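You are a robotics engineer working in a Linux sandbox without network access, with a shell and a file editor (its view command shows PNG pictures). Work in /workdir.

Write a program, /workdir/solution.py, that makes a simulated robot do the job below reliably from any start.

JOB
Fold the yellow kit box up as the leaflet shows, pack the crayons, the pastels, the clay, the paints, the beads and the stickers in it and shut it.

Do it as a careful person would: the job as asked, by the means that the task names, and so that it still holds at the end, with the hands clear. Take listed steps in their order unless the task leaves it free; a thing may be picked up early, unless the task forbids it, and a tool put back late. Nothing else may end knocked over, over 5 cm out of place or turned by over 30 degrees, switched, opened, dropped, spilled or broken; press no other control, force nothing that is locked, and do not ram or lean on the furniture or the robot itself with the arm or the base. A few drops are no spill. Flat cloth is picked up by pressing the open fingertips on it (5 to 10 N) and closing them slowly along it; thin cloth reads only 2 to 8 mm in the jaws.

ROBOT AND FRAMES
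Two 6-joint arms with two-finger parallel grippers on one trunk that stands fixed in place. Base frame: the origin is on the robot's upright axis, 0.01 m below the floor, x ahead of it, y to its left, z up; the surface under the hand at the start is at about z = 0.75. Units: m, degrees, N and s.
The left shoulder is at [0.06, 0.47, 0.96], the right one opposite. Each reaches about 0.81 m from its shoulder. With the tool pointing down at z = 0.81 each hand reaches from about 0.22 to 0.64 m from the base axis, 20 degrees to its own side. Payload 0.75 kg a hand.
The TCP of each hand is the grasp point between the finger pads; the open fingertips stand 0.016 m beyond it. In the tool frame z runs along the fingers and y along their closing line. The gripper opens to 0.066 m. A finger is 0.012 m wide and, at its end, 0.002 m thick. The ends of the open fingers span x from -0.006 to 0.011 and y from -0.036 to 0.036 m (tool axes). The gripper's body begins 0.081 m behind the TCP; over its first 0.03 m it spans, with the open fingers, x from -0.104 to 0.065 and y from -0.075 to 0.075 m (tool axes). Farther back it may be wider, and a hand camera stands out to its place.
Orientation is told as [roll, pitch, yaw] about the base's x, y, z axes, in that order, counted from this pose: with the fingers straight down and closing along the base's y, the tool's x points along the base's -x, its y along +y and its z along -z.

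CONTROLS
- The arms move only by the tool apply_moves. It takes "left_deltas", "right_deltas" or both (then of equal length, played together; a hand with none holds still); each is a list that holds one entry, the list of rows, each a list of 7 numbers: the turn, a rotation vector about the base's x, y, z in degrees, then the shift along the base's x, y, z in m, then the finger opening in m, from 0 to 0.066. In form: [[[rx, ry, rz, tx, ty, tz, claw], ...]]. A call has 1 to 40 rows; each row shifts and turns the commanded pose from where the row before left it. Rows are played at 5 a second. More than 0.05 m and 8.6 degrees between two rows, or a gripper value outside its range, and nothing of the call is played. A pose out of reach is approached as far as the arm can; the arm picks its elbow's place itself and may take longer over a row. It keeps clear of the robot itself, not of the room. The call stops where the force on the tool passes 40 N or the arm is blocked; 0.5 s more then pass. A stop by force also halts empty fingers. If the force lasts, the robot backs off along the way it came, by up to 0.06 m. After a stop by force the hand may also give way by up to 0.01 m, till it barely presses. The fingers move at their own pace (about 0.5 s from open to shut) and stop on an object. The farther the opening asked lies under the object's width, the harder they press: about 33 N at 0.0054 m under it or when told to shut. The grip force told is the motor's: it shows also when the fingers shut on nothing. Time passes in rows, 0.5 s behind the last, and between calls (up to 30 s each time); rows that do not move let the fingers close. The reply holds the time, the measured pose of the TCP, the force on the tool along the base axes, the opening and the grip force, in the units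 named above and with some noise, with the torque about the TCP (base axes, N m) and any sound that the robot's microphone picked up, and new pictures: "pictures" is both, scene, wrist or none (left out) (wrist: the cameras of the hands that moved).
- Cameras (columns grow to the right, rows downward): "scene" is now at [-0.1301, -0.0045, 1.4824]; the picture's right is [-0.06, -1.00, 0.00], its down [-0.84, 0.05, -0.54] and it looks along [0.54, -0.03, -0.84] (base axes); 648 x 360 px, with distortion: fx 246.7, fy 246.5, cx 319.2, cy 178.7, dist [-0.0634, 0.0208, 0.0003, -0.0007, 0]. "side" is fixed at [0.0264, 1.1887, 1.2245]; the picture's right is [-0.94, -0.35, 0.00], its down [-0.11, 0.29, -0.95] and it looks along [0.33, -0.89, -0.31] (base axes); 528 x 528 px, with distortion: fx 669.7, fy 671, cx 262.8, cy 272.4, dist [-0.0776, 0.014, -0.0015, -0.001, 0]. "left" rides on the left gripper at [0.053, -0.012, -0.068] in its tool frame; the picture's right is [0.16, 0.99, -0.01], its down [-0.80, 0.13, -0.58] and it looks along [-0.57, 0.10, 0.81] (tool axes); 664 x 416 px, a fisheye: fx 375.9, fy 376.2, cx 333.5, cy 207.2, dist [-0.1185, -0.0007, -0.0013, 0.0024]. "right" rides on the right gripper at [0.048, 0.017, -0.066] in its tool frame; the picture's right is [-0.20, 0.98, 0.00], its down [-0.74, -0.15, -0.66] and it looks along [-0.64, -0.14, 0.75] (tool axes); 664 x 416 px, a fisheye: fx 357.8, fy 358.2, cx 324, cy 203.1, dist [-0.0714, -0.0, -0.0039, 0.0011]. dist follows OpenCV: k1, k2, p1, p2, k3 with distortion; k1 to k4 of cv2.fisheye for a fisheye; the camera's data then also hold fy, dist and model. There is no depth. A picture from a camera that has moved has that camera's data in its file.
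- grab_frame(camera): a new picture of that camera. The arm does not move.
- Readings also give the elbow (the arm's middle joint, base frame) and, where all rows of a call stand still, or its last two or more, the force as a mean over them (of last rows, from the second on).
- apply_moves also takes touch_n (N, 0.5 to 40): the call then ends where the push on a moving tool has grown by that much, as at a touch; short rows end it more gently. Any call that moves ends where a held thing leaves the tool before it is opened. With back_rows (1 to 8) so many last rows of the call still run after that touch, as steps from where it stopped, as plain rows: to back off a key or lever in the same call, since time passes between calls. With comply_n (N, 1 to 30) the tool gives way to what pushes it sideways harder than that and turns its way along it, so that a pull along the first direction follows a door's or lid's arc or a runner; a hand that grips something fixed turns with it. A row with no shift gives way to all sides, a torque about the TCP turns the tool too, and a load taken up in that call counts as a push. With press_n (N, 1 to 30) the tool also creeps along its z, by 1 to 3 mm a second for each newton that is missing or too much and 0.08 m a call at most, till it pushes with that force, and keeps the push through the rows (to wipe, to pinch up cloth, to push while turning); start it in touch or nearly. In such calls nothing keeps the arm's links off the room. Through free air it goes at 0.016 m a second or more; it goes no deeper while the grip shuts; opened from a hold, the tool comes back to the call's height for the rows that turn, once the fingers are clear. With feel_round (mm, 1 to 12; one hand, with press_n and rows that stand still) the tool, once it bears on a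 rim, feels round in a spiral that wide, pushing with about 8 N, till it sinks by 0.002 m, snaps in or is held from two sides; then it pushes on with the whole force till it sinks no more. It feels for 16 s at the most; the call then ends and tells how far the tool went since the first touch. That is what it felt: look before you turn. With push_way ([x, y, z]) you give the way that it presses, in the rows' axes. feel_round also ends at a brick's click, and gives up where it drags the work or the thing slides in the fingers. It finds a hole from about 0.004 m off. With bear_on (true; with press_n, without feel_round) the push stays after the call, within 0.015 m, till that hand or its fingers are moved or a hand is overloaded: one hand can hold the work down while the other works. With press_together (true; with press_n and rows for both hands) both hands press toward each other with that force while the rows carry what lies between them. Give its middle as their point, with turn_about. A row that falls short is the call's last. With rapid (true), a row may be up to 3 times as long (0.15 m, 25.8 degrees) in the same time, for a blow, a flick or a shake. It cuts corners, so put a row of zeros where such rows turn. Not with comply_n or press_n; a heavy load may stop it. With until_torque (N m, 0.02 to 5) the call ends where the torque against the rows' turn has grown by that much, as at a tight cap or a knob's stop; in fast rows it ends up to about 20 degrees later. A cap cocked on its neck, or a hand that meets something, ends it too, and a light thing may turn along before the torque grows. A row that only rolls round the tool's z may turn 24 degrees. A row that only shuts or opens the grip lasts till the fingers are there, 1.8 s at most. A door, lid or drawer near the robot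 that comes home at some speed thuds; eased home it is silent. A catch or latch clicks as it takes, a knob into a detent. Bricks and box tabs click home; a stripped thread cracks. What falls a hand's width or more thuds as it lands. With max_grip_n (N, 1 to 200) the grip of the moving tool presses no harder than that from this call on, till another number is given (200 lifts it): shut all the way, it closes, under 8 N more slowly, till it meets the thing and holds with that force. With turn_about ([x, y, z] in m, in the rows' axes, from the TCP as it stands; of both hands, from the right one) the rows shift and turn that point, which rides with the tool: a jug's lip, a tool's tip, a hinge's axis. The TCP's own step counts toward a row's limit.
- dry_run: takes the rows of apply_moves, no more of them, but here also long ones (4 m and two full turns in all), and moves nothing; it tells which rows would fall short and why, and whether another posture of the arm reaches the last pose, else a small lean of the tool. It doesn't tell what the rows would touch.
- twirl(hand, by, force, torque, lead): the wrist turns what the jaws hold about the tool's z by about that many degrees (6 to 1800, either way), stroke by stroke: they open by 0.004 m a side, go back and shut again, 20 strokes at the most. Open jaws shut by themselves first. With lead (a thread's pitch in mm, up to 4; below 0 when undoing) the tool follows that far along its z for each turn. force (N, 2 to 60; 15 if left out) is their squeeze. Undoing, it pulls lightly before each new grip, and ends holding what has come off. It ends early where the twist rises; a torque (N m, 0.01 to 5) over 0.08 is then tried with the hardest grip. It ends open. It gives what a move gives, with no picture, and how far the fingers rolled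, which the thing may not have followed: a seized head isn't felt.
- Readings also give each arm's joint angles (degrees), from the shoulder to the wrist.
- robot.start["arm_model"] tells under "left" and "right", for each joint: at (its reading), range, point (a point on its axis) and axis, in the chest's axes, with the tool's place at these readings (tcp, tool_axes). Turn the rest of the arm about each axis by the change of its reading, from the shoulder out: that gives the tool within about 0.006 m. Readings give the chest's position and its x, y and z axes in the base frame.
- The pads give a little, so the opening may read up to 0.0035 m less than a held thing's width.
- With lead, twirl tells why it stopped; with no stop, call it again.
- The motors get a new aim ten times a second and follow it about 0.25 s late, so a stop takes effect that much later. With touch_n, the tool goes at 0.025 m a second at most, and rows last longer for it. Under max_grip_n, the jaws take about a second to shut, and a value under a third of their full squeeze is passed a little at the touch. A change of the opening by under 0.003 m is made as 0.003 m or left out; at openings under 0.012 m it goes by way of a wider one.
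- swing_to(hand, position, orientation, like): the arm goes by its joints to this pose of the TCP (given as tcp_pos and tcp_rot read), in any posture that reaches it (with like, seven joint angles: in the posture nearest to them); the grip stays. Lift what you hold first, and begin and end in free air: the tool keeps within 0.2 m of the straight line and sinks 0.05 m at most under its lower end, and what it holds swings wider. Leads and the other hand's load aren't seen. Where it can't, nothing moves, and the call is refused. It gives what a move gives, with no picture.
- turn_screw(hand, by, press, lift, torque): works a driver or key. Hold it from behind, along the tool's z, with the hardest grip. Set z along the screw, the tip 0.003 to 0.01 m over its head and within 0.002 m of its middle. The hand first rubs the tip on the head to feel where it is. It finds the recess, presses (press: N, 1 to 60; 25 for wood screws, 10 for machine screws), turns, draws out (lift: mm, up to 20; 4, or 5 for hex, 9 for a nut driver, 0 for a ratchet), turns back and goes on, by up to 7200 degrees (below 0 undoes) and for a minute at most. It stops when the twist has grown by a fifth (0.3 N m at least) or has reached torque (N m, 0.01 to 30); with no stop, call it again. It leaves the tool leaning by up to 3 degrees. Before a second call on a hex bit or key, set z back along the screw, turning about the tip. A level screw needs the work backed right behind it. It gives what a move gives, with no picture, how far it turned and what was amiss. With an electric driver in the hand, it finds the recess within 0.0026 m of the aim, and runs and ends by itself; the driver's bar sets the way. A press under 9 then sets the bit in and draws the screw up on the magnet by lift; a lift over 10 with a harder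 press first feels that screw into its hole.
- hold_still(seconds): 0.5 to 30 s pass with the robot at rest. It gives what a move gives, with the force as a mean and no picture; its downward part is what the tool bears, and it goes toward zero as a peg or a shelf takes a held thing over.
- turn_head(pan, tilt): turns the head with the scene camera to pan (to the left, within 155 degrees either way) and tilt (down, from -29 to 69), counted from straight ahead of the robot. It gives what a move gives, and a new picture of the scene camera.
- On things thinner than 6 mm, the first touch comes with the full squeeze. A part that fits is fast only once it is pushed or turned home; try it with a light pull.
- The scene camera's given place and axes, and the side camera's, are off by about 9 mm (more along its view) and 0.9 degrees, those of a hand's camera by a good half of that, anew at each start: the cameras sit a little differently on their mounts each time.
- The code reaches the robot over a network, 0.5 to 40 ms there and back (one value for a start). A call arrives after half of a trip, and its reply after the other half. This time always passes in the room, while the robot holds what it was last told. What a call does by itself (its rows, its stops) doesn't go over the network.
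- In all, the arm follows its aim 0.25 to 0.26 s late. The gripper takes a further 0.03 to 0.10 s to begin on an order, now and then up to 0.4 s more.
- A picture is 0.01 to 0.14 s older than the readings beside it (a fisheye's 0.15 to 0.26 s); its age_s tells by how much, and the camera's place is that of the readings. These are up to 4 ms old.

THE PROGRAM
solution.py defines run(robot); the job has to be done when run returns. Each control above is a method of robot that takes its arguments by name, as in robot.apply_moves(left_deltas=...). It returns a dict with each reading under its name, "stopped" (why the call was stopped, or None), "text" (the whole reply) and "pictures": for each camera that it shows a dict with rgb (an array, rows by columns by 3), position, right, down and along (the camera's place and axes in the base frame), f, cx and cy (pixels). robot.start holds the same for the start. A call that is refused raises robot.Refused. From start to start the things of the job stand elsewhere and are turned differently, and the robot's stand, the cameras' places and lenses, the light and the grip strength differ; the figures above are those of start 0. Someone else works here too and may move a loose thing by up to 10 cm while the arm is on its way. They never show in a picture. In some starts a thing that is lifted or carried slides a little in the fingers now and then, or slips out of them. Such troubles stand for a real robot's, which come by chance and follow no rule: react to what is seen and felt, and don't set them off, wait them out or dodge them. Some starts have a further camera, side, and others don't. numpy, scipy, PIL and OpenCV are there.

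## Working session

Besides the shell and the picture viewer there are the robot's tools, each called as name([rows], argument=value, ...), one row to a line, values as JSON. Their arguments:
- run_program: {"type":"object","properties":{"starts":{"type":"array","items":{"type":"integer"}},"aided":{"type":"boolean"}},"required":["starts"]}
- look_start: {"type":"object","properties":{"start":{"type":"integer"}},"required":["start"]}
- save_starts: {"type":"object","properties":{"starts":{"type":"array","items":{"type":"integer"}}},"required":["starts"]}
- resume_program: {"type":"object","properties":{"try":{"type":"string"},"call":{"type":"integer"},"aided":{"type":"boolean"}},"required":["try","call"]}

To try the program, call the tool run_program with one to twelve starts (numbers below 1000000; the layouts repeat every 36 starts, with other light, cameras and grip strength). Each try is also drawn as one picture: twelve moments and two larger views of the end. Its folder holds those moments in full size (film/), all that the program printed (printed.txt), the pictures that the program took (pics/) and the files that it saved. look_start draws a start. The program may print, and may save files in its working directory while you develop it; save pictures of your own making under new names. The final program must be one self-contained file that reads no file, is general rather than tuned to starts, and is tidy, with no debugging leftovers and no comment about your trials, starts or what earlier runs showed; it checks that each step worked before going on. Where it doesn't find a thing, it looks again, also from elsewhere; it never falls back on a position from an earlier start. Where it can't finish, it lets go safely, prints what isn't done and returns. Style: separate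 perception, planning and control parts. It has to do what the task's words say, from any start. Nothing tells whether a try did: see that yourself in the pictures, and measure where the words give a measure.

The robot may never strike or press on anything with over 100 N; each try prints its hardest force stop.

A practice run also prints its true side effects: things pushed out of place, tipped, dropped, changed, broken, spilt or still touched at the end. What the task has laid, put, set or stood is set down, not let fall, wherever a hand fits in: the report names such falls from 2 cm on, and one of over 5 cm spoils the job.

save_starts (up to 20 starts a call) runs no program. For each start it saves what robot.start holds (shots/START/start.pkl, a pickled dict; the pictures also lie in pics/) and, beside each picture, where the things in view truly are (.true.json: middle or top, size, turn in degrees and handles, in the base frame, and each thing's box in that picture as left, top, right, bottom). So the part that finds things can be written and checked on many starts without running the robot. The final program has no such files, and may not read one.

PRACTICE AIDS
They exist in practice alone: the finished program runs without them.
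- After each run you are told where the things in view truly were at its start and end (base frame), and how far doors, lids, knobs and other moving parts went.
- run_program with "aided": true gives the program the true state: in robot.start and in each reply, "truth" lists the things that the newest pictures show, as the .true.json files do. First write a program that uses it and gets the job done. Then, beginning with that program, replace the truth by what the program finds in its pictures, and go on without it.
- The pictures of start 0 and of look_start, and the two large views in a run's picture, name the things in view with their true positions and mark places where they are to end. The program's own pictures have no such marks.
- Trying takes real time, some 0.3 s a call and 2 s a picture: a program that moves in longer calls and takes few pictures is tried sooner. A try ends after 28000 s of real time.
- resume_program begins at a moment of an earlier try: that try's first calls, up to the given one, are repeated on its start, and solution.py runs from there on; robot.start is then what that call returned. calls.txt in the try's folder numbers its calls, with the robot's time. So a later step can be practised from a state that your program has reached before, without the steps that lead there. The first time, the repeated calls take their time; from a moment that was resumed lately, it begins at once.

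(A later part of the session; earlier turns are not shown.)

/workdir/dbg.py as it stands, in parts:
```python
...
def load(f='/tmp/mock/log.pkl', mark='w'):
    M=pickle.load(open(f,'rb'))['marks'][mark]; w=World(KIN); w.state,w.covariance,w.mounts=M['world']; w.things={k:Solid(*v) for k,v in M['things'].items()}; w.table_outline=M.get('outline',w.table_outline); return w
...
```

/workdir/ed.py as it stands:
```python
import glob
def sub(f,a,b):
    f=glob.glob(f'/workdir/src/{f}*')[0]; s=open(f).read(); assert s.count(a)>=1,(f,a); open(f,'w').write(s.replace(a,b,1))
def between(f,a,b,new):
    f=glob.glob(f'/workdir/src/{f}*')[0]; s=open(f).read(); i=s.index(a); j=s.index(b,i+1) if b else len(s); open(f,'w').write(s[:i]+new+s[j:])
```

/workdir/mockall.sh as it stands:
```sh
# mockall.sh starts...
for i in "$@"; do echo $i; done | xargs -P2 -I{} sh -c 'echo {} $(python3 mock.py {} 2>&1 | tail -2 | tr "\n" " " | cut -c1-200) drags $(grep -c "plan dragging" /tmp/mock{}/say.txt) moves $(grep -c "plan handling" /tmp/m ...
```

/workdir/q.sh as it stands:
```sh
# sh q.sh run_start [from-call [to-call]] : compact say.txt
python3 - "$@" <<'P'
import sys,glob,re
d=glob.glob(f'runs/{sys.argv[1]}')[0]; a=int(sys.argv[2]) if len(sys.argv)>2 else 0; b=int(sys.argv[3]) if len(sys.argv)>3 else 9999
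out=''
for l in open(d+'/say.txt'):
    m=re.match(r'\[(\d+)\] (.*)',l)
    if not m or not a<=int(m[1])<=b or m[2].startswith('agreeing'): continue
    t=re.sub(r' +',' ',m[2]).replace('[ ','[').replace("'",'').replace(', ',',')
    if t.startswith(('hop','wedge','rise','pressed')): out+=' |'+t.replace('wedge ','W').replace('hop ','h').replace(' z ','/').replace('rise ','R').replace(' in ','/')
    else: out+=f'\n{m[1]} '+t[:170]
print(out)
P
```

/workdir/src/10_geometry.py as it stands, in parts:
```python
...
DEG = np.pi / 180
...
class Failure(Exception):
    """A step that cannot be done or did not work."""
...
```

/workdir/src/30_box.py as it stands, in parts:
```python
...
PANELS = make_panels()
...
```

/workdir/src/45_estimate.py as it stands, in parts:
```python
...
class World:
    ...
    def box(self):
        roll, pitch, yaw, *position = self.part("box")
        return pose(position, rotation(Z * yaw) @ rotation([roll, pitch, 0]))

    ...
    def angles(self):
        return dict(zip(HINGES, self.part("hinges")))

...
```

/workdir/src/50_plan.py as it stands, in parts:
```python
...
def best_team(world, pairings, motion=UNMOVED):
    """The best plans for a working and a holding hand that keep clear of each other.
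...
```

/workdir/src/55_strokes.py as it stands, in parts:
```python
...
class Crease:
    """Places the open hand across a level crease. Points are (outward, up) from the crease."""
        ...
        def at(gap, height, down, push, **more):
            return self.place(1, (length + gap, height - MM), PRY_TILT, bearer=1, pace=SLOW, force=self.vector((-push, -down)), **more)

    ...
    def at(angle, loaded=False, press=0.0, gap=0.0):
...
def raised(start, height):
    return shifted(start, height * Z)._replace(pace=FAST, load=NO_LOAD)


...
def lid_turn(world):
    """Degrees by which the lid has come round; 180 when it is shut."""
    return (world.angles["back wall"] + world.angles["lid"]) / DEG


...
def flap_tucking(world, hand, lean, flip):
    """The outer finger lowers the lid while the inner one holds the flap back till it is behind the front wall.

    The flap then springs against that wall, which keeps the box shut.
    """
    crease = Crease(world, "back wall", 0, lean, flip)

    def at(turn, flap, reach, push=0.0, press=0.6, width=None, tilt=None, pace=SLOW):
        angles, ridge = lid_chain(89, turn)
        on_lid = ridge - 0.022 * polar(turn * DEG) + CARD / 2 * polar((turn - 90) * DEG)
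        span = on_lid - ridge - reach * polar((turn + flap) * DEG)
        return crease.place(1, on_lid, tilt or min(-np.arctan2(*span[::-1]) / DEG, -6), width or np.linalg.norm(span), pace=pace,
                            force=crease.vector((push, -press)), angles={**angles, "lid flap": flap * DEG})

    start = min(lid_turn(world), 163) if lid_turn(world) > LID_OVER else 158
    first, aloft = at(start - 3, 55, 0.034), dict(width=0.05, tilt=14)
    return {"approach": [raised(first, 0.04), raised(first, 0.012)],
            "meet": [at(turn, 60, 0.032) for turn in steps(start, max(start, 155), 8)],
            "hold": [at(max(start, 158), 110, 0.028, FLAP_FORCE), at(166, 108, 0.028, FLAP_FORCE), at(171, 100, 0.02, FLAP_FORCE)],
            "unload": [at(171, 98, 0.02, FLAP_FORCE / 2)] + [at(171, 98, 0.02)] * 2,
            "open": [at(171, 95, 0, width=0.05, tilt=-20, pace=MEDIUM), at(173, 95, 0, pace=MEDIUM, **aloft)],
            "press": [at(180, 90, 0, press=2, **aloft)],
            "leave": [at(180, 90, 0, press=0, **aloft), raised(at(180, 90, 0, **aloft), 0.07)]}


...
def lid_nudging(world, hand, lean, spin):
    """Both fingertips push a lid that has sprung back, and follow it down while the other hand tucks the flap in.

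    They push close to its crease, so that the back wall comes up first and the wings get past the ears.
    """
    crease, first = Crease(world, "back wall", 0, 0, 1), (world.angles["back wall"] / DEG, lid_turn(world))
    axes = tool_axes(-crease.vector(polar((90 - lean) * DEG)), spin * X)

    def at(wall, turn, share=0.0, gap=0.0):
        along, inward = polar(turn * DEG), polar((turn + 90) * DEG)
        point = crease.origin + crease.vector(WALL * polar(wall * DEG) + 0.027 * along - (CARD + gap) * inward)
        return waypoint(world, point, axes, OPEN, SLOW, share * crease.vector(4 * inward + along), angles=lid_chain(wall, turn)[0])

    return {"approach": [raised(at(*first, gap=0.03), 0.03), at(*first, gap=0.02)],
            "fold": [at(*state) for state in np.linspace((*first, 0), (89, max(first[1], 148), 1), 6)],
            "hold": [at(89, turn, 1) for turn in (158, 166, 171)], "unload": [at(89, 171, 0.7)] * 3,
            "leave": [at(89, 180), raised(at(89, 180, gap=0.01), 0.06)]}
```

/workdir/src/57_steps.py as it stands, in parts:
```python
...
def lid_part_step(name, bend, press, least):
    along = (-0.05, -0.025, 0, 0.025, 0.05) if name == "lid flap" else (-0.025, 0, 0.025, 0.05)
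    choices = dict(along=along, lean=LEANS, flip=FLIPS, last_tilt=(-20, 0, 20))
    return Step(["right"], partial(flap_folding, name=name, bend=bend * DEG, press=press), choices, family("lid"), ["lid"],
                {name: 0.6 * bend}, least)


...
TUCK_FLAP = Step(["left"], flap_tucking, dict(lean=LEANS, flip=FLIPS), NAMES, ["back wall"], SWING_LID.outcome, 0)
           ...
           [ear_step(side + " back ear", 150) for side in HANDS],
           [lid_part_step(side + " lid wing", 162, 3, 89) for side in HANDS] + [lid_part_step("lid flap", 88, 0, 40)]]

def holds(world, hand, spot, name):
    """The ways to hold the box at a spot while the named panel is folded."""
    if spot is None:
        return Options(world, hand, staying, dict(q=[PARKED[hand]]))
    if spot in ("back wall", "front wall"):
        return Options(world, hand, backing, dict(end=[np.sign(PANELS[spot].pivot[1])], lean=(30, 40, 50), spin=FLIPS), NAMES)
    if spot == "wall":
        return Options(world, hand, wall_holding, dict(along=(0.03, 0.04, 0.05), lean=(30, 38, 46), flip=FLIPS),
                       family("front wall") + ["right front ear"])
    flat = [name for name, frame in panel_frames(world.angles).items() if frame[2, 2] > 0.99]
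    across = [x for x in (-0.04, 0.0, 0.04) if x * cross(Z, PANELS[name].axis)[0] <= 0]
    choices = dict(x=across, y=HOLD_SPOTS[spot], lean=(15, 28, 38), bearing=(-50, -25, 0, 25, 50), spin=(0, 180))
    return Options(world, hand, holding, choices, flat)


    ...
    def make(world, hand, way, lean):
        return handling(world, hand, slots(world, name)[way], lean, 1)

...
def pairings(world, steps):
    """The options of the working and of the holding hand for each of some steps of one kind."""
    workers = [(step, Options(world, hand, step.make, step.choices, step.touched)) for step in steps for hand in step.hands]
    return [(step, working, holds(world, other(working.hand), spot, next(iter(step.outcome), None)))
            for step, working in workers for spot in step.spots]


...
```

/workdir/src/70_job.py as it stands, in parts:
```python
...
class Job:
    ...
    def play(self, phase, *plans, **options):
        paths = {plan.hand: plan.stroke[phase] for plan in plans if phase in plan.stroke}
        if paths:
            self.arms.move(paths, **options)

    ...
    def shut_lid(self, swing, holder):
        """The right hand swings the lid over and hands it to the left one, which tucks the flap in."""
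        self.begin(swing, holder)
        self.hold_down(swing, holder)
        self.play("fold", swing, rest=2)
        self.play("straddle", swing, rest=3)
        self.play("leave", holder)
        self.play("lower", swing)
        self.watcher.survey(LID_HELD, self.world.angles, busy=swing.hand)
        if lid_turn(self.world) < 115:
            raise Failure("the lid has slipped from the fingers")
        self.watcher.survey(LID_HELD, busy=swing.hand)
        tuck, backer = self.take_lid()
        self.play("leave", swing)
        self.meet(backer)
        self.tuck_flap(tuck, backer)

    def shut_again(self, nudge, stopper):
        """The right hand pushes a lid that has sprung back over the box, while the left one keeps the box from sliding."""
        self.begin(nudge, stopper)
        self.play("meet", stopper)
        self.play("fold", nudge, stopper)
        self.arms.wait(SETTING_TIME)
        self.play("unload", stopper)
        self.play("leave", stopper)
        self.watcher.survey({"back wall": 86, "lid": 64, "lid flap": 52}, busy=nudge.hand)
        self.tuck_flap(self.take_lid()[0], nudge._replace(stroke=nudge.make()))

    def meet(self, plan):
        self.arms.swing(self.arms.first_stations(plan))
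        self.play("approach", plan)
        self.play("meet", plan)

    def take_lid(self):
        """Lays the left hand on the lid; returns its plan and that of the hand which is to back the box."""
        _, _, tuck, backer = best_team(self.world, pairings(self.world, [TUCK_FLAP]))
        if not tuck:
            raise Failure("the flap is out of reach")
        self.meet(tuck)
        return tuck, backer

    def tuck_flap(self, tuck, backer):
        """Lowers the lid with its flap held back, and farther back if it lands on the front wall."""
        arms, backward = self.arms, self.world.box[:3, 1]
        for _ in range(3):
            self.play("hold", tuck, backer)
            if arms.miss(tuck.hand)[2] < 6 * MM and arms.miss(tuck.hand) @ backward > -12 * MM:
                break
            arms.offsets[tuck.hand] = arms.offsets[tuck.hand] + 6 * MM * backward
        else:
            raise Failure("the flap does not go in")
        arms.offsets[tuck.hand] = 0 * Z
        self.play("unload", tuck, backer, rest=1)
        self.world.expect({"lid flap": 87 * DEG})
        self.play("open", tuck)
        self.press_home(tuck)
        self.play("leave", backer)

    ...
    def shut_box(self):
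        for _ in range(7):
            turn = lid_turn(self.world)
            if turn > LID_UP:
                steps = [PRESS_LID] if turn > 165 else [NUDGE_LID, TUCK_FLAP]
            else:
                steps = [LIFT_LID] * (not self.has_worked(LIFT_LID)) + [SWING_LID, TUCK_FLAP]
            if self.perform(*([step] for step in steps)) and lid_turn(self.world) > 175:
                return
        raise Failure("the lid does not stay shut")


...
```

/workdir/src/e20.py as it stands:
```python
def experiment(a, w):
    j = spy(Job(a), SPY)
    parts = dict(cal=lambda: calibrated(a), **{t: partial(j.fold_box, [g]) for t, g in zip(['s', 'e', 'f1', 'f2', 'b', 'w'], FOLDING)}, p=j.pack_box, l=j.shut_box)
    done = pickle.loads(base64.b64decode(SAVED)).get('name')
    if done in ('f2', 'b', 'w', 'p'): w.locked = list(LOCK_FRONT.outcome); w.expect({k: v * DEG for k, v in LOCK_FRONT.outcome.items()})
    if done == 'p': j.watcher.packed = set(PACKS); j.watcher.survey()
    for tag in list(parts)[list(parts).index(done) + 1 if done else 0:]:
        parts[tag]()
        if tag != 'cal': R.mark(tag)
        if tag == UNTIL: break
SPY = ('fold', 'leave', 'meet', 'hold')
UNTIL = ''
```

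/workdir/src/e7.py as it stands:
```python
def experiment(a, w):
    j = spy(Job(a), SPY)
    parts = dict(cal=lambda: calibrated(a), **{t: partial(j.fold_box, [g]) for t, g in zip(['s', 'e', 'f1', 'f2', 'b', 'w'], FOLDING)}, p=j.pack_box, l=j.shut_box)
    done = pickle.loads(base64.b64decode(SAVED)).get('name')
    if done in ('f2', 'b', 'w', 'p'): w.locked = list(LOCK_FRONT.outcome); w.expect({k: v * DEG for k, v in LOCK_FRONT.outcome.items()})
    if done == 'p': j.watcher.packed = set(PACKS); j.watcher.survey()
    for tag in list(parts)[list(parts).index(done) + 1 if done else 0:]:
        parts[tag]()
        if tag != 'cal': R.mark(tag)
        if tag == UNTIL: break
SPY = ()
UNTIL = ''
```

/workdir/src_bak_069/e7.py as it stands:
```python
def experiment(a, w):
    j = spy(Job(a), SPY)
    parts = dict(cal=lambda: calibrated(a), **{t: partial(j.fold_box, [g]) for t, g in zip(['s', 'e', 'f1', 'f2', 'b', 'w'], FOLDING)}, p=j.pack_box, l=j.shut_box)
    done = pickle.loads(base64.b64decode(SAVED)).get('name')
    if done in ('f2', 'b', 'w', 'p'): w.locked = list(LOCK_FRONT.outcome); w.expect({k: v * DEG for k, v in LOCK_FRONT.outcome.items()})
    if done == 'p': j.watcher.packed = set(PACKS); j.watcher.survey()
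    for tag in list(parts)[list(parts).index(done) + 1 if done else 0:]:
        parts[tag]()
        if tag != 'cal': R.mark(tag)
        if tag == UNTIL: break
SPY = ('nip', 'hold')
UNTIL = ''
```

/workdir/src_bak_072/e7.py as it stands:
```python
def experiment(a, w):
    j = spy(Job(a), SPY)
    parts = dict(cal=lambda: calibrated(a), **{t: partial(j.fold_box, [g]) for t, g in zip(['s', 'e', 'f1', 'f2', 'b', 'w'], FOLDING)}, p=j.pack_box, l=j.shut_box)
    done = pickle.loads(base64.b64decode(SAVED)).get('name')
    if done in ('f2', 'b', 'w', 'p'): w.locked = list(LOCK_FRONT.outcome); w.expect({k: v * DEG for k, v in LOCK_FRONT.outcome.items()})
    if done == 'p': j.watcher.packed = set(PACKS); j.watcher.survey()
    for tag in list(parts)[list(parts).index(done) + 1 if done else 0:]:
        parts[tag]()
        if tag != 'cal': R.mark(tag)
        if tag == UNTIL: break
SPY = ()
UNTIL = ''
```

resume_program(try="072_start65", call=712, aided=true)

```text
start 65: the program ran to its end; ended at 2132 s after 275 calls; force stops 1, the hardest at 47 N; side effects: none; picture: runs/075_start65/film.png
truly, at the start (base frame, m): yellow kit box middle [0.418, -0.062, 0.741], turned -171.0 degrees; crayons middle [0.288, -0.513, 0.748], turned -105.0 degrees; yellow kit box inside top [0.419, -0.064, 0.742], turned -171.0 degrees; pastels middle [0.279, -0.377, 0.749], turned -12.0 degrees; clay middle [0.44, -0.566, 0.751], turned 178.0 degrees; paints middle [0.493, 0.171, 0.748], turned -168.0 degrees; beads middle [0.592, 0.223, 0.75], turned 22.0 degrees; stickers middle [0.342, 0.329, 0.747], turned 62.0 degrees; yellow kit box wall top middle [0.395, 0.081, 0.741], turned to -0.0 degrees (shut 90.0, open 0.0); yellow kit box front wall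 middle [0.4, 0.053, 0.741], turned to -0.0 degrees (shut 90.0, open 0.0); yellow kit box inner wall middle [0.391, 0.108, 0.741], turned to 0.0 degrees (shut 90.0, open 0.0); yellow kit box right front ear middle [0.28, 0.034, 0.741], turned to -0.0 degrees (shut 90.0, open 0.0); yellow kit box lid middle [0.454, -0.288, 0.741], turned to 0.0 degrees (shut 90.0, open 0.0); yellow kit box right lid wing middle [0.345, -0.309, 0.741], turned to 0.0 degrees (shut 90.0, open 0.0); yellow kit box back wall middle [0.437, -0.178, 0.741], turned to -0.0 degrees (shut 90.0, open 0.0); yellow kit box right back ear middle [0.317, -0.196, 0.741], turned to 0.0 degrees (shut 90.0, open 0.0)
truly, at the end (base frame, m): yellow kit box middle [0.387, 0.04, 0.741], turned 162.0 degrees; crayons middle [0.444, 0.043, 0.751], turned 70.0 degrees; yellow kit box inside top [0.387, 0.039, 0.742], turned 162.0 degrees; pastels middle [0.323, 0.016, 0.752], turned 75.0 degrees; clay middle [0.393, 0.061, 0.754], turned 69.0 degrees; paints middle [0.346, 0.09, 0.751], turned 71.0 degrees; beads middle [0.421, -0.03, 0.753], turned -110.0 degrees; stickers middle [0.372, -0.016, 0.75], turned 72.0 degrees; yellow kit box lid flap middle [0.365, -0.025, 0.965], turned to -4.0 degrees (shut 90.0, open 0.0); yellow kit box lid middle [0.356, -0.053, 0.862], turned to 56.3 degrees (shut 90.0, open 0.0); yellow kit box right lid wing middle [0.277, -0.006, 0.86], turned to 97.2 degrees (shut 90.0, open 0.0); yellow kit box left lid wing middle [0.446, -0.062, 0.86], turned to 100.3 degrees (shut 90.0, open 0.0); yellow kit box right side middle [0.295, 0.071, 0.766], turned to 89.5 degrees (shut 90.0, open 0.0); yellow kit box right back ear middle [0.294, -0.022, 0.766], turned to 88.3 degrees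 (shut 90.0, open 0.0); yellow kit box back wall middle [0.353, -0.062, 0.76], turned to 50.6 degrees (shut 90.0, open 0.0); yellow kit box wall top middle [0.415, 0.124, 0.791], turned to 93.0 degrees (shut 90.0, open 0.0)
truly, parts that move: yellow kit box wall top turns from 90 (shut) to 0 (open) degrees: -0 at the start, -0 to 93 on the way, 93 at the end; yellow kit box front wall turns from 90 (shut) to 0 (open) degrees: -0 at the start, -0 to 90.5 on the way, 89.4 at the end; yellow kit box inner wall turns from 90 (shut) to 0 (open) degrees: 0 at the start, 0 to 98.9 on the way, 86.2 at the end; yellow kit box right front ear turns from 90 (shut) to 0 (open) degrees: -0 at the start, -0 to 90 on the way, 89.6 at the end; yellow kit box lid turns from 90 (shut) to 0 (open) degrees: 0 at the start, 0 to 93.1 on the way, 56.3 at the end; yellow kit box right lid wing turns from 90 (shut) to 0 (open) degrees: 0 at the start, 0 to 98 on the way, 97.2 at the end; yellow kit box back wall turns from 90 (shut) to 0 (open) degrees: -0 at the start, -0 to 90.6 on the way, 50.6 at the end; yellow kit box right back ear turns from 90 (shut) to 0 (open) degrees: 0 at the start, 0 to 93 on the way, 88.3 at the end
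```

```bash
cd /workdir && sh q.sh 075_start65 | cut -c1-200
```

```text
719 seen err -0.5 -1.8 -0.3 lf=85/43 llw=108/100
719 plan lid_nudgi r 0.64 [30,-1] l 0.41 [np.float64(-1.0),30,-1] |hop! -0.0
722 meet l at [-2.1 -99.3 28.2] miss [-2.1 -2.8 -1.8] push [-0.1 0.8 0.1] F [9 -8 3] w 66
723 meet TRUE bw=52.9 l=54.2 lbe=86.5 rbe=88.2 rlw=98.0
724 fold r at [4.2 70.1 66.4] miss [4.2 -0.9 -1.9] push [-0.4 -2.5 -0.9] F [5 7 7] w 66
725 fold TRUE bw=90.5 l=66.0 lbe=90.0 lf=43.5 rbe=90.0
728 leave l at [-2.2 -132.8 78.1] miss [-2.2 -1.3 -1.9] push [0.7 -0.3 1. ] F [-9 8 -4] w 66
729 leave TRUE bw=90.5 l=67.1 lbe=90.0 lf=43.6 rbe=90.0
732 seen err -0.5 0.4 0.2 bw=88/90 l=65/67 lf=49/44 llw=108/100
735 meet l at [-1.2 -69.2 113.1] miss [-1.2 -0.5 -2.1] push [-0.4 0.7 0.4] F [-7 14 -4] w 48
736 meet TRUE bw=90.0 fw=89.5 l=69.3 lbe=89.6 lf=44.1 llw=100.2 rbe=89.6 rlw=98.0 wt=80.1
737 hold l at [12.6 -53.7 74.5] miss [12.6 15.2 4.3] push [7.1 -9.6 2.2] F [4 -5 7] w 29
738 hold TRUE bw=88.8 fw=89.5 l=88.1 lbe=90.6 lf=33.0 rbe=90.6 rlw=98.0 rs=88.9 wt=80.1 |pressed 4.0 |pressed 3.4 |pressed -0.5
745 leave l at [-0.5 -85.9 130.7] miss [-0.5 -1.4 -1.4] push [1. -1.1 0.7] F [-2 3 -4] w 50
746 leave TRUE bw=87.2 l=84.7 lbe=89.4 lf=-5.2 llw=99.4 rbe=89.4 rlw=97.8
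747 leave r at [2.3 64.6 120.8] miss [2.3 -0.8 -3.7] push [1.5 2.4 4.2] F [-2 0 -6] w 66
748 leave TRUE bw=85.1 l=72.2 lbe=89.2 lf=-2.1 llw=99.4 rbe=89.2 rlw=97.8
753 seen err -0.8 -0.3 0.5 bw=55/52 l=53/56 lf=87/-2 llw=108/99
753 plan dragging l 0.20 [right side,-0.05,-18,1] |hop! -1.5
761 leave l at [96.8 -49.4 82.7] miss [-0.3 0.6 -1.3] push [0.7 -1. 1.8] F [0 1 -6] w 30
762 leave TRUE l=56.2 rbe=88.3 rlw=97.8
767 seen err 0.7 -3.1 -0.2 lf=87/-2 llw=108/99
767 plan lid_nudgi r 0.40 [30,1] l 0.38 [np.float64(-1.0),30,1] |hop! -1.1
771 meet l at [-1.1 -99.6 28. ] miss [-1.1 -3.1 -2. ] push [0. 0.7 0.6] F [6 -4 3] w 66
772 meet TRUE bw=51.5 l=56.2 lbe=86.7 llw=99.4 rbe=88.3
773 fold r at [2.8 71.4 66.7] miss [2.8 0.4 -1.6] push [1.1 -0. -0.6] F [4 8 6] w 66
774 fold TRUE bw=85.6 l=67.9 lbe=89.3 lf=-2.0 rbe=89.6
777 leave l at [0.6 -132.8 76.7] miss [0.6 -1.3 -3.3] push [0.8 -0.3 2.1] F [-7 2 -5] w 66
778 leave TRUE bw=85.8 l=68.6 lbe=89.3 lf=-2.0 rbe=89.4
782 seen err 0.5 0.5 0.4 bw=83/86 l=67/71 lf=52/-2 llw=108/99
785 meet l at [-1.9 -69.5 110.6] miss [-1.9 -0.8 -1.6] push [0.1 0.4 0.1] F [-11 9 -2] w 48
786 meet TRUE bw=86.1 fw=89.5 iw=98.7 l=78.8 lbe=89.3 lf=-1.7 rbe=89.3 wt=80.4
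787 hold l at [6.9 -58.9 67.1] miss [6.9 10.1 -0.8] push [-1. 1.5 -1.4] F [0 0 -5] w 29
788 hold TRUE bw=88.5 fw=89.5 iw=98.7 l=90.3 lf=-1.7 rbe=90.8 rfe=89.6 wt=80.4 |pressed 2.0 |pressed 1.6 |pressed 0.2
795 leave l at [-1.7 -85.8 126.4] miss [-1.7 -1.3 -2.7] push [1. -0.2 2.6] F [-1 1 -6] w 50
796 leave TRUE bw=87.8 l=91.3 lbe=89.4 lf=-5.4 rbe=89.4
797 leave r at [0.7 64.6 122.7] miss [0.7 -0.8 -1.8] push [1.7 3.9 2.6] F [-1 -2 -6] w 66
798 leave TRUE bw=85.2 l=73.0 lbe=89.2 lf=-3.7 rbe=89.2
803 seen err -0.8 -0.7 0.4 wt=80/88 iw=100/91 bw=52/50 l=55/56 lf=87/-3 llw=111/99
803 plan lid_nudgi r 0.40 [30,1] l 0.38 [np.float64(-1.0),30,1] |hop! -1.9
810 meet l at [-1.6 -98.4 27. ] miss [-1.6 -1.9 -3. ] push [-0.1 0.6 1.2] F [7 -2 3] w 66
811 meet TRUE bw=50.5 l=56.0 lbe=86.5 llw=99.4 rbe=88.2
812 fold r at [3. 70.1 68.4] miss [3. -1. 0.] push [0.5 -0.6 -1.4] F [3 8 4] w 66
813 fold TRUE bw=84.9 l=69.3 lbe=89.2 lf=-3.4 rbe=89.5
816 leave l at [-1.8 -132.5 77.2] miss [-1.8 -1. -2.8] push [0.6 -0.1 1.9] F [-8 3 -4] w 66
817 leave TRUE bw=85.0 l=69.6 lbe=89.2 lf=-3.4 rbe=89.4
820 seen err -4.5 -0.4 -0.2 wt=80/88 iw=100/91 bw=87/85 l=66/70 lf=52/-3 llw=111/99
823 meet l at [-1.1 -69.7 109.6] miss [-1.1 -1.1 -2.6] push [-0.3 0.5 0.8] F [-11 7 -3] w 48
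824 meet TRUE bw=86.1 fw=89.4 iw=91.1 l=79.0 lbe=89.3 lf=-0.9 rbe=89.3 wt=88.1
825 hold l at [7.1 -59.5 66.5] miss [7.1 9.4 -1.3] push [-0.4 1.1 -0.5] F [2 0 -5] w 30
826 hold TRUE bw=88.2 fw=89.4 iw=91.1 l=90.8 lf=-0.9 rbe=89.5 rfe=89.6 wt=88.1 |pressed 0.6 |pressed -0.2
832 leave l at [-3.6 -86. 127. ] miss [-3.6 -1.5 -2. ] push [0.4 0.4 0.8] F [-3 2 -5] w 50
833 leave TRUE bw=87.1 l=86.5 lbe=89.4 lf=-5.2 rbe=89.4
834 leave r at [1.2 66.8 123.4] miss [1.2 1.4 -1.1] push [1.3 3.2 2.3] F [0 -1 -6] w 66
835 leave TRUE bw=85.2 l=72.9 lbe=89.2 lf=-3.6 rbe=89.2
840 seen err -0.1 -0.5 -0.0 wt=80/88 iw=100/91 bw=56/50 l=51/56 lf=87/-3 llw=113/99
840 plan lid_nudgi r 0.56 [30,-1] l 0.37 [np.float64(-1.0),30,1] |hop! -2.8
846 meet l at [-0.8 -99.9 26.2] miss [-0.8 -3.4 -3.8] push [0.3 0.5 1.7] F [6 -4 2] w 66
847 meet TRUE bw=50.5 l=56.0 lbe=86.5 llw=99.3 rbe=88.2
848 fold r at [3.3 69.6 67.6] miss [3.3 -1.4 -0.7] push [0.6 0.2 -0.7] F [4 9 4] w 66
849 fold TRUE bw=88.2 l=65.7 lbe=89.5 lf=-3.4 rbe=89.5
852 leave l at [-1.9 -134. 75.8] miss [-1.9 -2.5 -4.2] push [1. 0.1 1.6] F [-8 2 -6] w 66
853 leave TRUE bw=88.0 l=68.0 lbe=89.5 lf=-3.4 rbe=89.5
857 seen err 2.4 -15.3 0.1 wt=80/88 iw=100/91 bw=87/88 l=65/69 lf=52/-3 llw=113/99
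860 meet l at [-1.1 -69.7 107.6] miss [-1.1 -1. -4.5] push [0.6 -0.1 2.7] F [-11 6 -3] w 48
861 meet TRUE bw=85.7 fw=89.4 iw=91.1 l=73.4 lbe=89.3 lf=-3.4 rbe=89.4 wt=88.1
862 hold l at [6.5 -61. 63.9] miss [6.5 7.9 -3.9] push [-0.9 1.9 -0.2] F [-1 -1 -5] w 30
863 hold TRUE bw=90.5 fw=89.4 iw=91.1 l=83.3 lf=-21.1 rbe=90.1 rfe=89.6 wt=88.1 |pressed 1.2 |pressed -1.2
869 leave l at [-1. -86.1 125.1] miss [-1. -1.6 -3.9] push [1.1 -0.2 3.7] F [-1 1 -5] w 50
870 leave TRUE bw=87.2 l=87.6 lbe=89.4 lf=-5.2 rbe=89.4 rlw=97.4
871 leave r at [0.9 63. 121.2] miss [0.9 -2.3 -3.2] push [1.2 4.3 4.3] F [1 -1 -6] w 66
872 leave TRUE bw=85.3 l=73.3 lf=-4.1 rbe=89.3 rlw=97.4
877 seen err -0.6 -0.6 0.6 wt=80/88 iw=100/91 bw=54/50 l=53/56 lf=87/-4 llw=118/99
877 plan lid_nudgi r 0.41 [30,1] l 0.37 [np.float64(-1.0),30,1] |hop! -2.5
884 meet l at [-0.9 -100.1 25.1] miss [-0.9 -3.6 -4.9] push [1. 0.1 2.4] F [8 -4 3] w 66
885 meet TRUE bw=50.5 l=56.2 lbe=86.6 llw=99.3 rbe=88.3
886 fold r at [-0. 70.1 67.2] miss [-0. -1. -1.2] push [1.2 0.7 0.9] F [3 9 3] w 66
887 fold TRUE bw=86.6 l=67.7 lbe=89.4 lf=-3.5 rbe=89.4
890 leave l at [-1.4 -134.1 76. ] miss [-1.4 -2.6 -4. ] push [1.2 -0.1 2. ] F [-9 4 -4] w 66
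891 leave TRUE bw=87.0 l=67.9 lbe=89.4 lf=-3.5 rbe=89.4
894 seen err 4.6 -6.7 5.3 wt=80/88 iw=100/91 bw=86/87 l=63/68 lf=48/-4 llw=118/99
897 meet l at [-1. -69.5 107.1] miss [-1. -0.8 -5. ] push [0.7 -0.3 3.3] F [-10 7 -1] w 47
898 meet TRUE bw=86.3 fw=89.4 iw=91.1 l=80.0 lbe=89.3 lf=-0.9 rbe=89.3 wt=88.1
899 hold l at [7.5 -59.1 66. ] miss [7.5 9.8 -1.9] push [-1. 1.4 -0.7] F [0 0 -3] w 27
900 hold TRUE bw=90.5 fw=89.4 iw=91.1 l=88.5 lf=-0.9 rbe=90.0 rfe=89.6 wt=88.1 |pressed 0.3 |pressed -0.7
906 leave l at [-1.2 -86.7 124.1] miss [-1.2 -2.2 -4.9] push [1.2 -0.3 4.8] F [-2 1 -6] w 50
907 leave TRUE bw=87.3 l=83.7 lbe=89.4 lf=-5.2 rbe=89.4
908 leave r at [-2.4 64.3 122.3] miss [-2.4 -1.1 -2.2] push [2. 4. 4.4] F [-2 -2 -6] w 66
909 leave TRUE bw=85.2 l=72.8 lbe=89.3 lf=-3.1 rlw=97.4
914 seen err -3.9 -60.0 0.3 wt=80/88 iw=100/91 bw=65/82 l=56/60 lf=83/-3 llw=118/99
914 plan lid_nudgi r 0.36 [30,1] l 0.36 [np.float64(-1.0),30,1] |hop! -1.9
921 meet l at [-0.7 -99.2 25.5] miss [-0.7 -2.7 -4.5] push [0.5 0.4 2. ] F [6 -2 4] w 66
922 meet TRUE bw=82.1 l=60.8 lbe=89.0 llw=99.2 rbe=89.0
923 fold r at [2.9 67.4 66.9] miss [2.9 -3.7 -1.5] push [0.2 -0.2 0. ] F [4 10 2] w 66
924 fold TRUE bw=90.4 l=81.8 lf=-2.6 llw=99.2 rlw=97.4
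927 leave l at [0.2 -135.1 74.5] miss [0.2 -3.6 -5.5] push [0. 0.8 2.1] F [-1 0 -6] w 66
928 leave TRUE bw=90.3 l=81.8 lbe=89.8 lf=-2.6 llw=99.2 rlw=97.4
931 seen err -0.8 -22.4 0.2 wt=80/88 bw=86/90 l=64/82 lf=52/-3 llw=118/99
934 meet l at [-2.3 -70.8 117.5] miss [-2.3 -2.1 5.4] push [0.6 0.2 -3.8] F [-4 1 3] w 48
935 meet TRUE bw=87.6 fw=89.4 l=91.3 lbe=89.4 lf=-2.6 llw=99.2 rlw=97.4 wt=88.1
936 hold l at [6.9 -55.4 65.5] miss [6.9 13.6 -2.4] push [-1.1 0.8 -0.2] F [1 0 -2] w 27
937 hold TRUE bw=87.9 fw=89.4 l=91.0 lbe=89.4 lf=1.6 rbe=89.4 rfe=89.6 wt=88.1 |pressed 2.1 |pressed 1.6 |pressed 0.7
944 leave l at [1.3 -85.5 123.8] miss [1.3 -1. -5.2] push [1. -0.3 5.1] F [-1 1 -4] w 50
945 leave TRUE bw=87.5 l=91.6 lbe=89.4 lf=-5.2 llw=99.2 rbe=89.4 rlw=97.3
946 leave r at [1.3 61.9 122.8] miss [1.3 -3.5 -1.7] push [0.9 4.7 3.7] F [-1 -2 -6] w 66
947 leave TRUE bw=85.5 l=74.7 lf=-3.7 llw=99.2 rlw=97.3
952 seen err 0.4 1.4 -0.0 wt=80/93 iw=100/86 bw=61/50 l=46/56 lf=87/-3 llw=116/99
952 plan lid_nudgi r 0.55 [30,-1] l 0.37 [np.float64(-1.0),30,1] |hop! -2.9
958 meet l at [-0.4 -99.6 25.6] miss [-0.4 -3.1 -4.4] push [-0.3 0.8 1.3] F [7 -3 4] w 66
959 meet TRUE bw=50.5 l=56.3 lbe=86.7 llw=99.2 rbe=88.3
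960 fold r at [1.9 68.7 67.9] miss [1.9 -2.3 -0.5] push [0.4 -0.3 -0.7] F [4 10 3] w 66
961 fold TRUE bw=89.6 l=64.3 lbe=89.6 lf=-3.2 rbe=89.6
964 leave l at [0.4 -132.4 73.5] miss [0.4 -0.9 -6.5] push [0.8 -0.1 2.8] F [-1 -1 -5] w 66
965 leave TRUE bw=89.3 l=66.4 lbe=89.6 lf=-3.2 rbe=89.6
969 seen err 2.2 -16.6 0.0 wt=80/93 iw=100/86 bw=87/89 l=65/67 lf=51/-3 llw=116/99
972 meet l at [0.3 -69.2 107. ] miss [0.3 -0.6 -5.1] push [1.4 -0.7 4.2] F [-13 5 -2] w 48
973 meet TRUE bw=85.4 fw=89.4 iw=86.2 l=74.0 lbe=89.3 lf=-3.2 rbe=89.3 wt=93.0
974 hold l at [6.8 -60.8 62.4] miss [6.8 8.1 -5.5] push [-1.5 2.1 1.4] F [-1 -2 -5] w 27
975 hold TRUE bw=90.5 fw=89.4 iw=86.2 l=83.0 lf=-18.6 rbe=90.0 rfe=89.6 wt=93.0 |pressed 11.4 |pressed 12.1
980 ! stopped in row 4 (left hand): FORCE at 47 N (the readings are from aft
980 FAILED stopped in row 4 (left hand): the force on the tool passed its limit at 47 N (th
987 seen err -0.0 -1.0 0.3 wt=80/93 iw=100/86 bw=52/51 l=56/56 lf=87/-4 llw=117/100
987 Traceback run:2620 experiment:2678 shut_box:2539 Failure(the lid does not stay shut)
```

```bash
cd /workdir && python3 - <<'E'
from ed import *
between('55','''            "fold": [at(*state) for state in np.linspace((*first, 0)''',None,'''            "fold": [at(*state) for state in np.linspace((*first, 0), (*last, 1), 6)],
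            "leave": [at(*last), at(*last, gap=0.01), raised(at(*last, gap=0.03), 0.02)]}


''')
sub('55','''    crease, first = Crease(world, "back wall", 0, 0, 1), (world.angles["back wall"] / DEG, lid_turn(world))
''','''    crease = Crease(world, "back wall", 0, 0, 1)
    first, last = (world.angles["back wall"] / DEG, lid_turn(world)), (89, max(lid_turn(world), 146))
''')
sub('55','''"""Both fingertips push a lid that has sprung back, and follow it down while the other hand tucks the flap in.
''','''"""Both fingertips push a lid that has sprung back over the box again.
''')
between('70','        tuck, backer = self.take_lid()','    def shut_again','''        self.hand_over(swing)

''')
sub('70','self.tuck_flap(self.take_lid()[0], nudge._replace(stroke=nudge.make()))','self.hand_over(nudge)')
between('70','    def take_lid','    def tuck_flap','''    def hand_over(self, giver):
        """The left hand takes the lid over from the right one, which then backs the box."""
        _, _, tuck, backer = best_team(self.world, pairings(self.world, [TUCK_FLAP]))
        if not tuck:
            raise Failure("the flap is out of reach")
        self.meet(tuck)
        self.play("leave", giver)
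        self.meet(backer)
        self.tuck_flap(tuck, backer)

''')
sub('57','end=[np.sign(PANELS[spot].pivot[1])]','end=[1 if spot == "back wall" else -1]')
sub('70','''        for _ in range(7):
            turn''','''        for _ in range(TRIES):
            turn''')
E
sed -i "s/SPY = .*/SPY = ('meet', 'hold'); TRIES = 2/" src/e20.py; python3 build.py e20.py 072_start65 712 && timeout 500 python3 mock.py 29 | tail -3;  grep -i "Trace\|FAIL" /tmp/mock29/say.txt; sed -i 's/range(TRIES)/range(7)/' src/70_job.py
```

```text
resume 072_start65 call 712
ok time 90 calls 32 pics 12
```

resume_program(try="072_start65", call=712, aided=true)

```text
start 65: the program ran to its end; ended at 1765 s after 81 calls; force stops 0; side effects: none; picture: runs/076_start65/film.png
truly, at the start (base frame, m): yellow kit box middle [0.418, -0.062, 0.741], turned -171.0 degrees; crayons middle [0.288, -0.513, 0.748], turned -105.0 degrees; yellow kit box inside top [0.419, -0.064, 0.742], turned -171.0 degrees; pastels middle [0.279, -0.377, 0.749], turned -12.0 degrees; clay middle [0.44, -0.566, 0.751], turned 178.0 degrees; paints middle [0.493, 0.171, 0.748], turned -168.0 degrees; beads middle [0.592, 0.223, 0.75], turned 22.0 degrees; stickers middle [0.342, 0.329, 0.747], turned 62.0 degrees; yellow kit box wall top middle [0.395, 0.081, 0.741], turned to -0.0 degrees (shut 90.0, open 0.0); yellow kit box front wall middle [0.4, 0.053, 0.741], turned to -0.0 degrees (shut 90.0, open 0.0); yellow kit box inner wall middle [0.391, 0.108, 0.741], turned to 0.0 degrees (shut 90.0, open 0.0); yellow kit box right front ear middle [0.28, 0.034, 0.741], turned to -0.0 degrees (shut 90.0, open 0.0); yellow kit box lid middle [0.454, -0.288, 0.741], turned to 0.0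 degrees (shut 90.0, open 0.0); yellow kit box right lid wing middle [0.345, -0.309, 0.741], turned to 0.0 degrees (shut 90.0, open 0.0); yellow kit box back wall middle [0.437, -0.178, 0.741], turned to -0.0 degrees (shut 90.0, open 0.0); yellow kit box right back ear middle [0.317, -0.196, 0.741], turned to 0.0 degrees (shut 90.0, open 0.0)
truly, at the end (base frame, m): yellow kit box middle [0.421, -0.087, 0.741], turned 169.0 degrees; crayons middle [0.478, -0.076, 0.751], turned 78.0 degrees; yellow kit box inside top [0.421, -0.088, 0.742], turned 169.0 degrees; pastels middle [0.36, -0.122, 0.752], turned 79.0 degrees; clay middle [0.424, -0.065, 0.754], turned 77.0 degrees; paints middle [0.373, -0.042, 0.751], turned 78.0 degrees; beads middle [0.462, -0.151, 0.753], turned -102.0 degrees; stickers middle [0.412, -0.142, 0.75], turned 78.0 degrees; yellow kit box lid flap middle [0.408, -0.157, 0.966], turned to 3.5 degrees (shut 90.0, open 0.0); yellow kit box lid middle [0.402, -0.186, 0.863], turned to 54.9 degrees (shut 90.0, open 0.0); yellow kit box right lid wing middle [0.318, -0.15, 0.861], turned to 97.5 degrees (shut 90.0, open 0.0); yellow kit box left lid wing middle [0.493, -0.183, 0.861], turned to 100.3 degrees (shut 90.0, open 0.0); yellow kit box wall top middle [0.438, 0.0, 0.791], turned to 84.2 degrees (shut 90.0, open 0.0); yellow kit box right side middle [0.326, -0.068, 0.766], turned to 89.1 degrees (shut 90.0, open 0.0); yellow kit box right back ear middle [0.337, -0.161, 0.766], turned to 88.2 degrees (shut 90.0, open 0.0); yellow kit box back wall middle [0.401, -0.192, 0.76], turned to 50.2 degrees (shut 90.0, open 0.0)
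truly, parts that move: yellow kit box wall top turns from 90 (shut) to 0 (open) degrees: -0 at the start, -0 to 84.2 on the way, 84.2 at the end; yellow kit box front wall turns from 90 (shut) to 0 (open) degrees: -0 at the start, -0 to 89.5 on the way, 89.5 at the end; yellow kit box inner wall turns from 90 (shut) to 0 (open) degrees: 0 at the start, 0 to 98.9 on the way, 94.9 at the end; yellow kit box right front ear turns from 90 (shut) to 0 (open) degrees: -0 at the start, -0 to -0 on the way, -0 at the end; yellow kit box lid turns from 90 (shut) to 0 (open) degrees: 0 at the start, 0 to 91.3 on the way, 54.9 at the end; yellow kit box right lid wing turns from 90 (shut) to 0 (open) degrees: 0 at the start, 0 to 98 on the way, 97.5 at the end; yellow kit box back wall turns from 90 (shut) to 0 (open) degrees: -0 at the start, -0 to 90.5 on the way, 50.2 at the end; yellow kit box right back ear turns from 90 (shut) to 0 (open) degrees: 0 at the start, 0 to 90.1 on the way, 88.2 at the end
```

```bash
cd /workdir && sh q.sh 076_start65 | cut -c1-200
```

```text
719 seen err -0.5 -1.8 -0.3 lf=85/43 llw=108/100
719 plan lid_nudgi r 0.64 [30,-1] l 0.41 [-1,30,-1] |hop! -0.0
722 meet l at [-2.1 -99.3 28.2] miss [-2.1 -2.8 -1.8] push [-0.1 0.8 0.1] F [9 -8 3] w 66
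723 meet TRUE bw=52.9 l=54.2 lbe=86.5 rbe=88.2 rlw=98.0
730 seen err 1.2 -0.4 1.5 bw=89/90 l=67/66 lf=47/43 llw=108/100
733 meet l at [-0.8 -70.3 111.8] miss [-0.8 -1. -1.8] push [-0. 0.2 0. ] F [-6 13 -3] w 48
734 meet TRUE bw=88.8 fw=89.5 l=70.2 lbe=89.5 lf=45.6 llw=100.2 rbe=89.5 rlw=98.0 wt=80.1
738 meet r at [0.5 98.8 28.7] miss [0.5 2.3 -1.3] push [0.9 0.2 0.3] F [6 5 4] w 66
739 meet TRUE bw=85.3 fw=89.5 l=73.2 lbe=89.2 lf=45.9 llw=100.2 rbe=89.2 rlw=98.0 wt=80.1
740 hold l at [-5.8 -69.7 74.3] miss [-5.8 -0.8 4. ] push [7.3 -5.5 3.3] F [3 -10 8] w 28
741 hold TRUE bw=87.3 fw=89.5 l=88.6 lbe=89.4 lf=38.8 rbe=89.4 rlw=97.6 rs=88.9 wt=80.1 |pressed 4.5 |pressed 3.9 |pressed 1.6
754 seen err 0.1 -0.1 0.3 bw=54/50 l=52/55 lf=86/-1 rlw=104/98 llw=108/99
754 plan lid_nudgi r 0.72 [30,-1] l 0.45 [-1,30,-1] |hop! -1.4
760 meet l at [-2.8 -98.9 27.8] miss [-2.8 -2.4 -2.2] push [-0.6 1.5 0.2] F [10 -8 2] w 66
761 meet TRUE bw=50.0 l=54.7 lbe=86.4 llw=99.3 rbe=88.2
768 seen err -0.8 -0.1 0.3 bw=85/88 l=62/66 lf=52/-5 rlw=104/98 llw=108/99
771 meet l at [-1.5 -69.5 113.2] miss [-1.5 -0.9 -2. ] push [0.3 -0.1 -0. ] F [-8 15 -3] w 47
772 meet TRUE bw=86.1 fw=89.5 l=79.0 lbe=89.3 lf=-1.6 llw=99.3 rbe=89.3 rlw=97.5 wt=84.2
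776 meet r at [1.8 98.2 28.8] miss [1.8 1.7 -1.2] push [0.6 0.4 1.6] F [5 5 3] w 66
777 meet TRUE bw=86.2 fw=89.5 l=78.9 lbe=89.3 lf=-1.6 llw=99.3 rbe=89.3 rlw=97.5 wt=84.2
778 hold l at [11.5 -53.6 76.5] miss [11.5 15.3 6.3] push [8. -10.5 2.2] F [3 -5 8] w 28
779 hold TRUE bw=90.5 fw=89.5 l=85.1 lbe=90.0 lf=3.4 rbe=90.0 rlw=97.5 rs=89.1 wt=84.2
780 hold l at [12.9 -47.4 76.2] miss [12.9 15.6 6. ] push [6.7 -9.1 0.8] F [3 -4 6] w 27
781 hold TRUE bw=90.5 fw=89.5 l=85.1 lbe=90.0 lf=3.5 rbe=90.0 rlw=97.5 rs=89.1 wt=84.2 |pressed 7.9 |pressed 7.7 |pressed 7.7
786 FAILED the lid does not go down
793 seen err 0.4 -0.0 -0.1 bw=54/50 l=53/55 lf=87/4 rlw=104/98 llw=108/100
793 Traceback run:2619 experiment:2677 shut_box:2538 Failure(the lid does not stay shut)
```

```bash
cd /workdir && cat > fl.py <<'E'
import glob,pickle,sys
for f in sorted(glob.glob(f'runs/{sys.argv[1]}*/log.pkl')):
    L=pickle.load(open(f,'rb'))['log']; out=[]
    for e in L:
        if not e['pictures']: continue
        T={t['name'][15:]:t['now'] for t in e.get('truth',()) if 'now' in t}
        a=T.get('lid flap')
        if a is not None and abs(a)>2 and (not out or abs(a-out[-1][1])>1.5): out.append((e['n'],a,T.get('lid',-1)))
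    print(f.split('/')[1],*['%d:%.0f(l%.0f)'%o for o in out[:9]])
E
python3 fl.py 072; python3 fl.py 070; python3 fl.py 069
```

```text
072_start100 305:52(l0) 656:85(l-1)
072_start103 301:49(l0) 707:87(l-1)
072_start106 322:55(l-1) 665:86(l-1)
072_start109 348:56(l0) 828:86(l94)
072_start112 364:52(l0) 740:86(l-1)
072_start115 353:55(l0) 732:60(l45)
072_start50 357:48(l0) 760:84(l94)
072_start63 319:53(l0)
072_start65 315:52(l0) 709:43(l54) 724:52(l106) 746:60(l67) 841:51(l55)
072_start66 314:52(l0) 923:91(l87) 936:87(l93)
072_start88 286:49(l0)
072_start93 336:54(l0) 766:88(l-1)
070_start32 319:52(l0) 737:86(l-1)
070_start41 306:52(l0) 723:86(l-1)
070_start50 406:51(l-1)
070_start63 324:7(l0) 358:54(l0) 772:55(l-1)
070_start65 297:52(l0) 667:90(l89)
070_start66 290:52(l0)
070_start72 320:51(l0) 664:86(l-1)
070_start76 335:56(l0) 671:62(l70) 689:87(l-1)
070_start88 281:53(l0)
070_start91 294:51(l-0) 625:85(l94)
070_start93 341:53(l0) 777:58(l118) 783:52(l60) 827:49(l61) 843:54(l-1)
070_start98 325:52(l-1) 669:86(l-1)
069_start11 458:55(l-1) 779:110(l-1) 787:86(l-1)
069_start2 353:51(l-1) 686:92(l-1) 694:86(l-1)
069_start22 344:52(l0) 713:101(l-1) 721:85(l-1)
069_start32 288:53(l0)
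069_start41 296:53(l-1) 661:101(l84) 671:90(l-1)
069_start50 320:51(l0) 672:105(l-1) 682:90(l-1)
069_start56 318:49(l-1) 803:97(l-1) 813:85(l94)
069_start66
```

```bash
cd /workdir && python3 - <<'E'
from ed import *
sub('57','lid_part_step("lid flap", 88, 0, 40)','lid_part_step("lid flap", 102, 0, 50)')
sub('55','at(start - 3, 55, 0.034)','at(start - 3, 60, 0.034)')
sub('55','"meet": [at(turn, 60, 0.032)','"meet": [at(turn, 66, 0.032)')
sub('70','"lid flap": 52}','"lid flap": 62}')
E
python3 build.py e7.py && timeout 570 sh mockall.sh 22 32 4 11 2>&1 | cut -c1-200
```

```text
32 ok time 1676 calls 671 pics 117 drags 4 moves 6 fails 0
22 ok time 1809 calls 725 pics 126 drags 7 moves 6 fails 0
4 ok time 1666 calls 686 pics 119 drags 5 moves 6 fails 0
11 ok time 1580 calls 657 pics 116 drags 4 moves 6 fails 1
```

```bash
cd /workdir && grep -i "FAIL\|Trace" /tmp/mock11/say.txt; cat sm.py
```

```text
[752] FAILED the flap does not go in
# sm.py pattern : one summary per try
import sys,glob,re
for d in sorted(glob.glob(f'/workdir/runs/{sys.argv[1]}')):
    L=open(d+'/say.txt').read().split('\n'); marks=[l.split()[3] for l in L if '== mark' in l]
    ev=[re.sub(r' +',' ',l)[:110] for l in L if 'FAILED' in l or 'Traceback' in l or ' ! ' in l and 'click' not in l and 'left the tool' not in l]
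    plans=[l.split()[2][:6] for l in L if '] plan ' in l]
    n={k:plans.count(k) for k in dict.fromkeys(plans)}; normal=dict(flap_f=5,ear_fo=4,front_=2,handli=6,lid_li=1,lid_sw=1)
    print(d.split('/')[-1],marks[-1] if marks else None,' '.join(f'{k}={v}' for k,v in n.items() if normal.get(k)!=v))
    for e in ev: print('    ',e)
```

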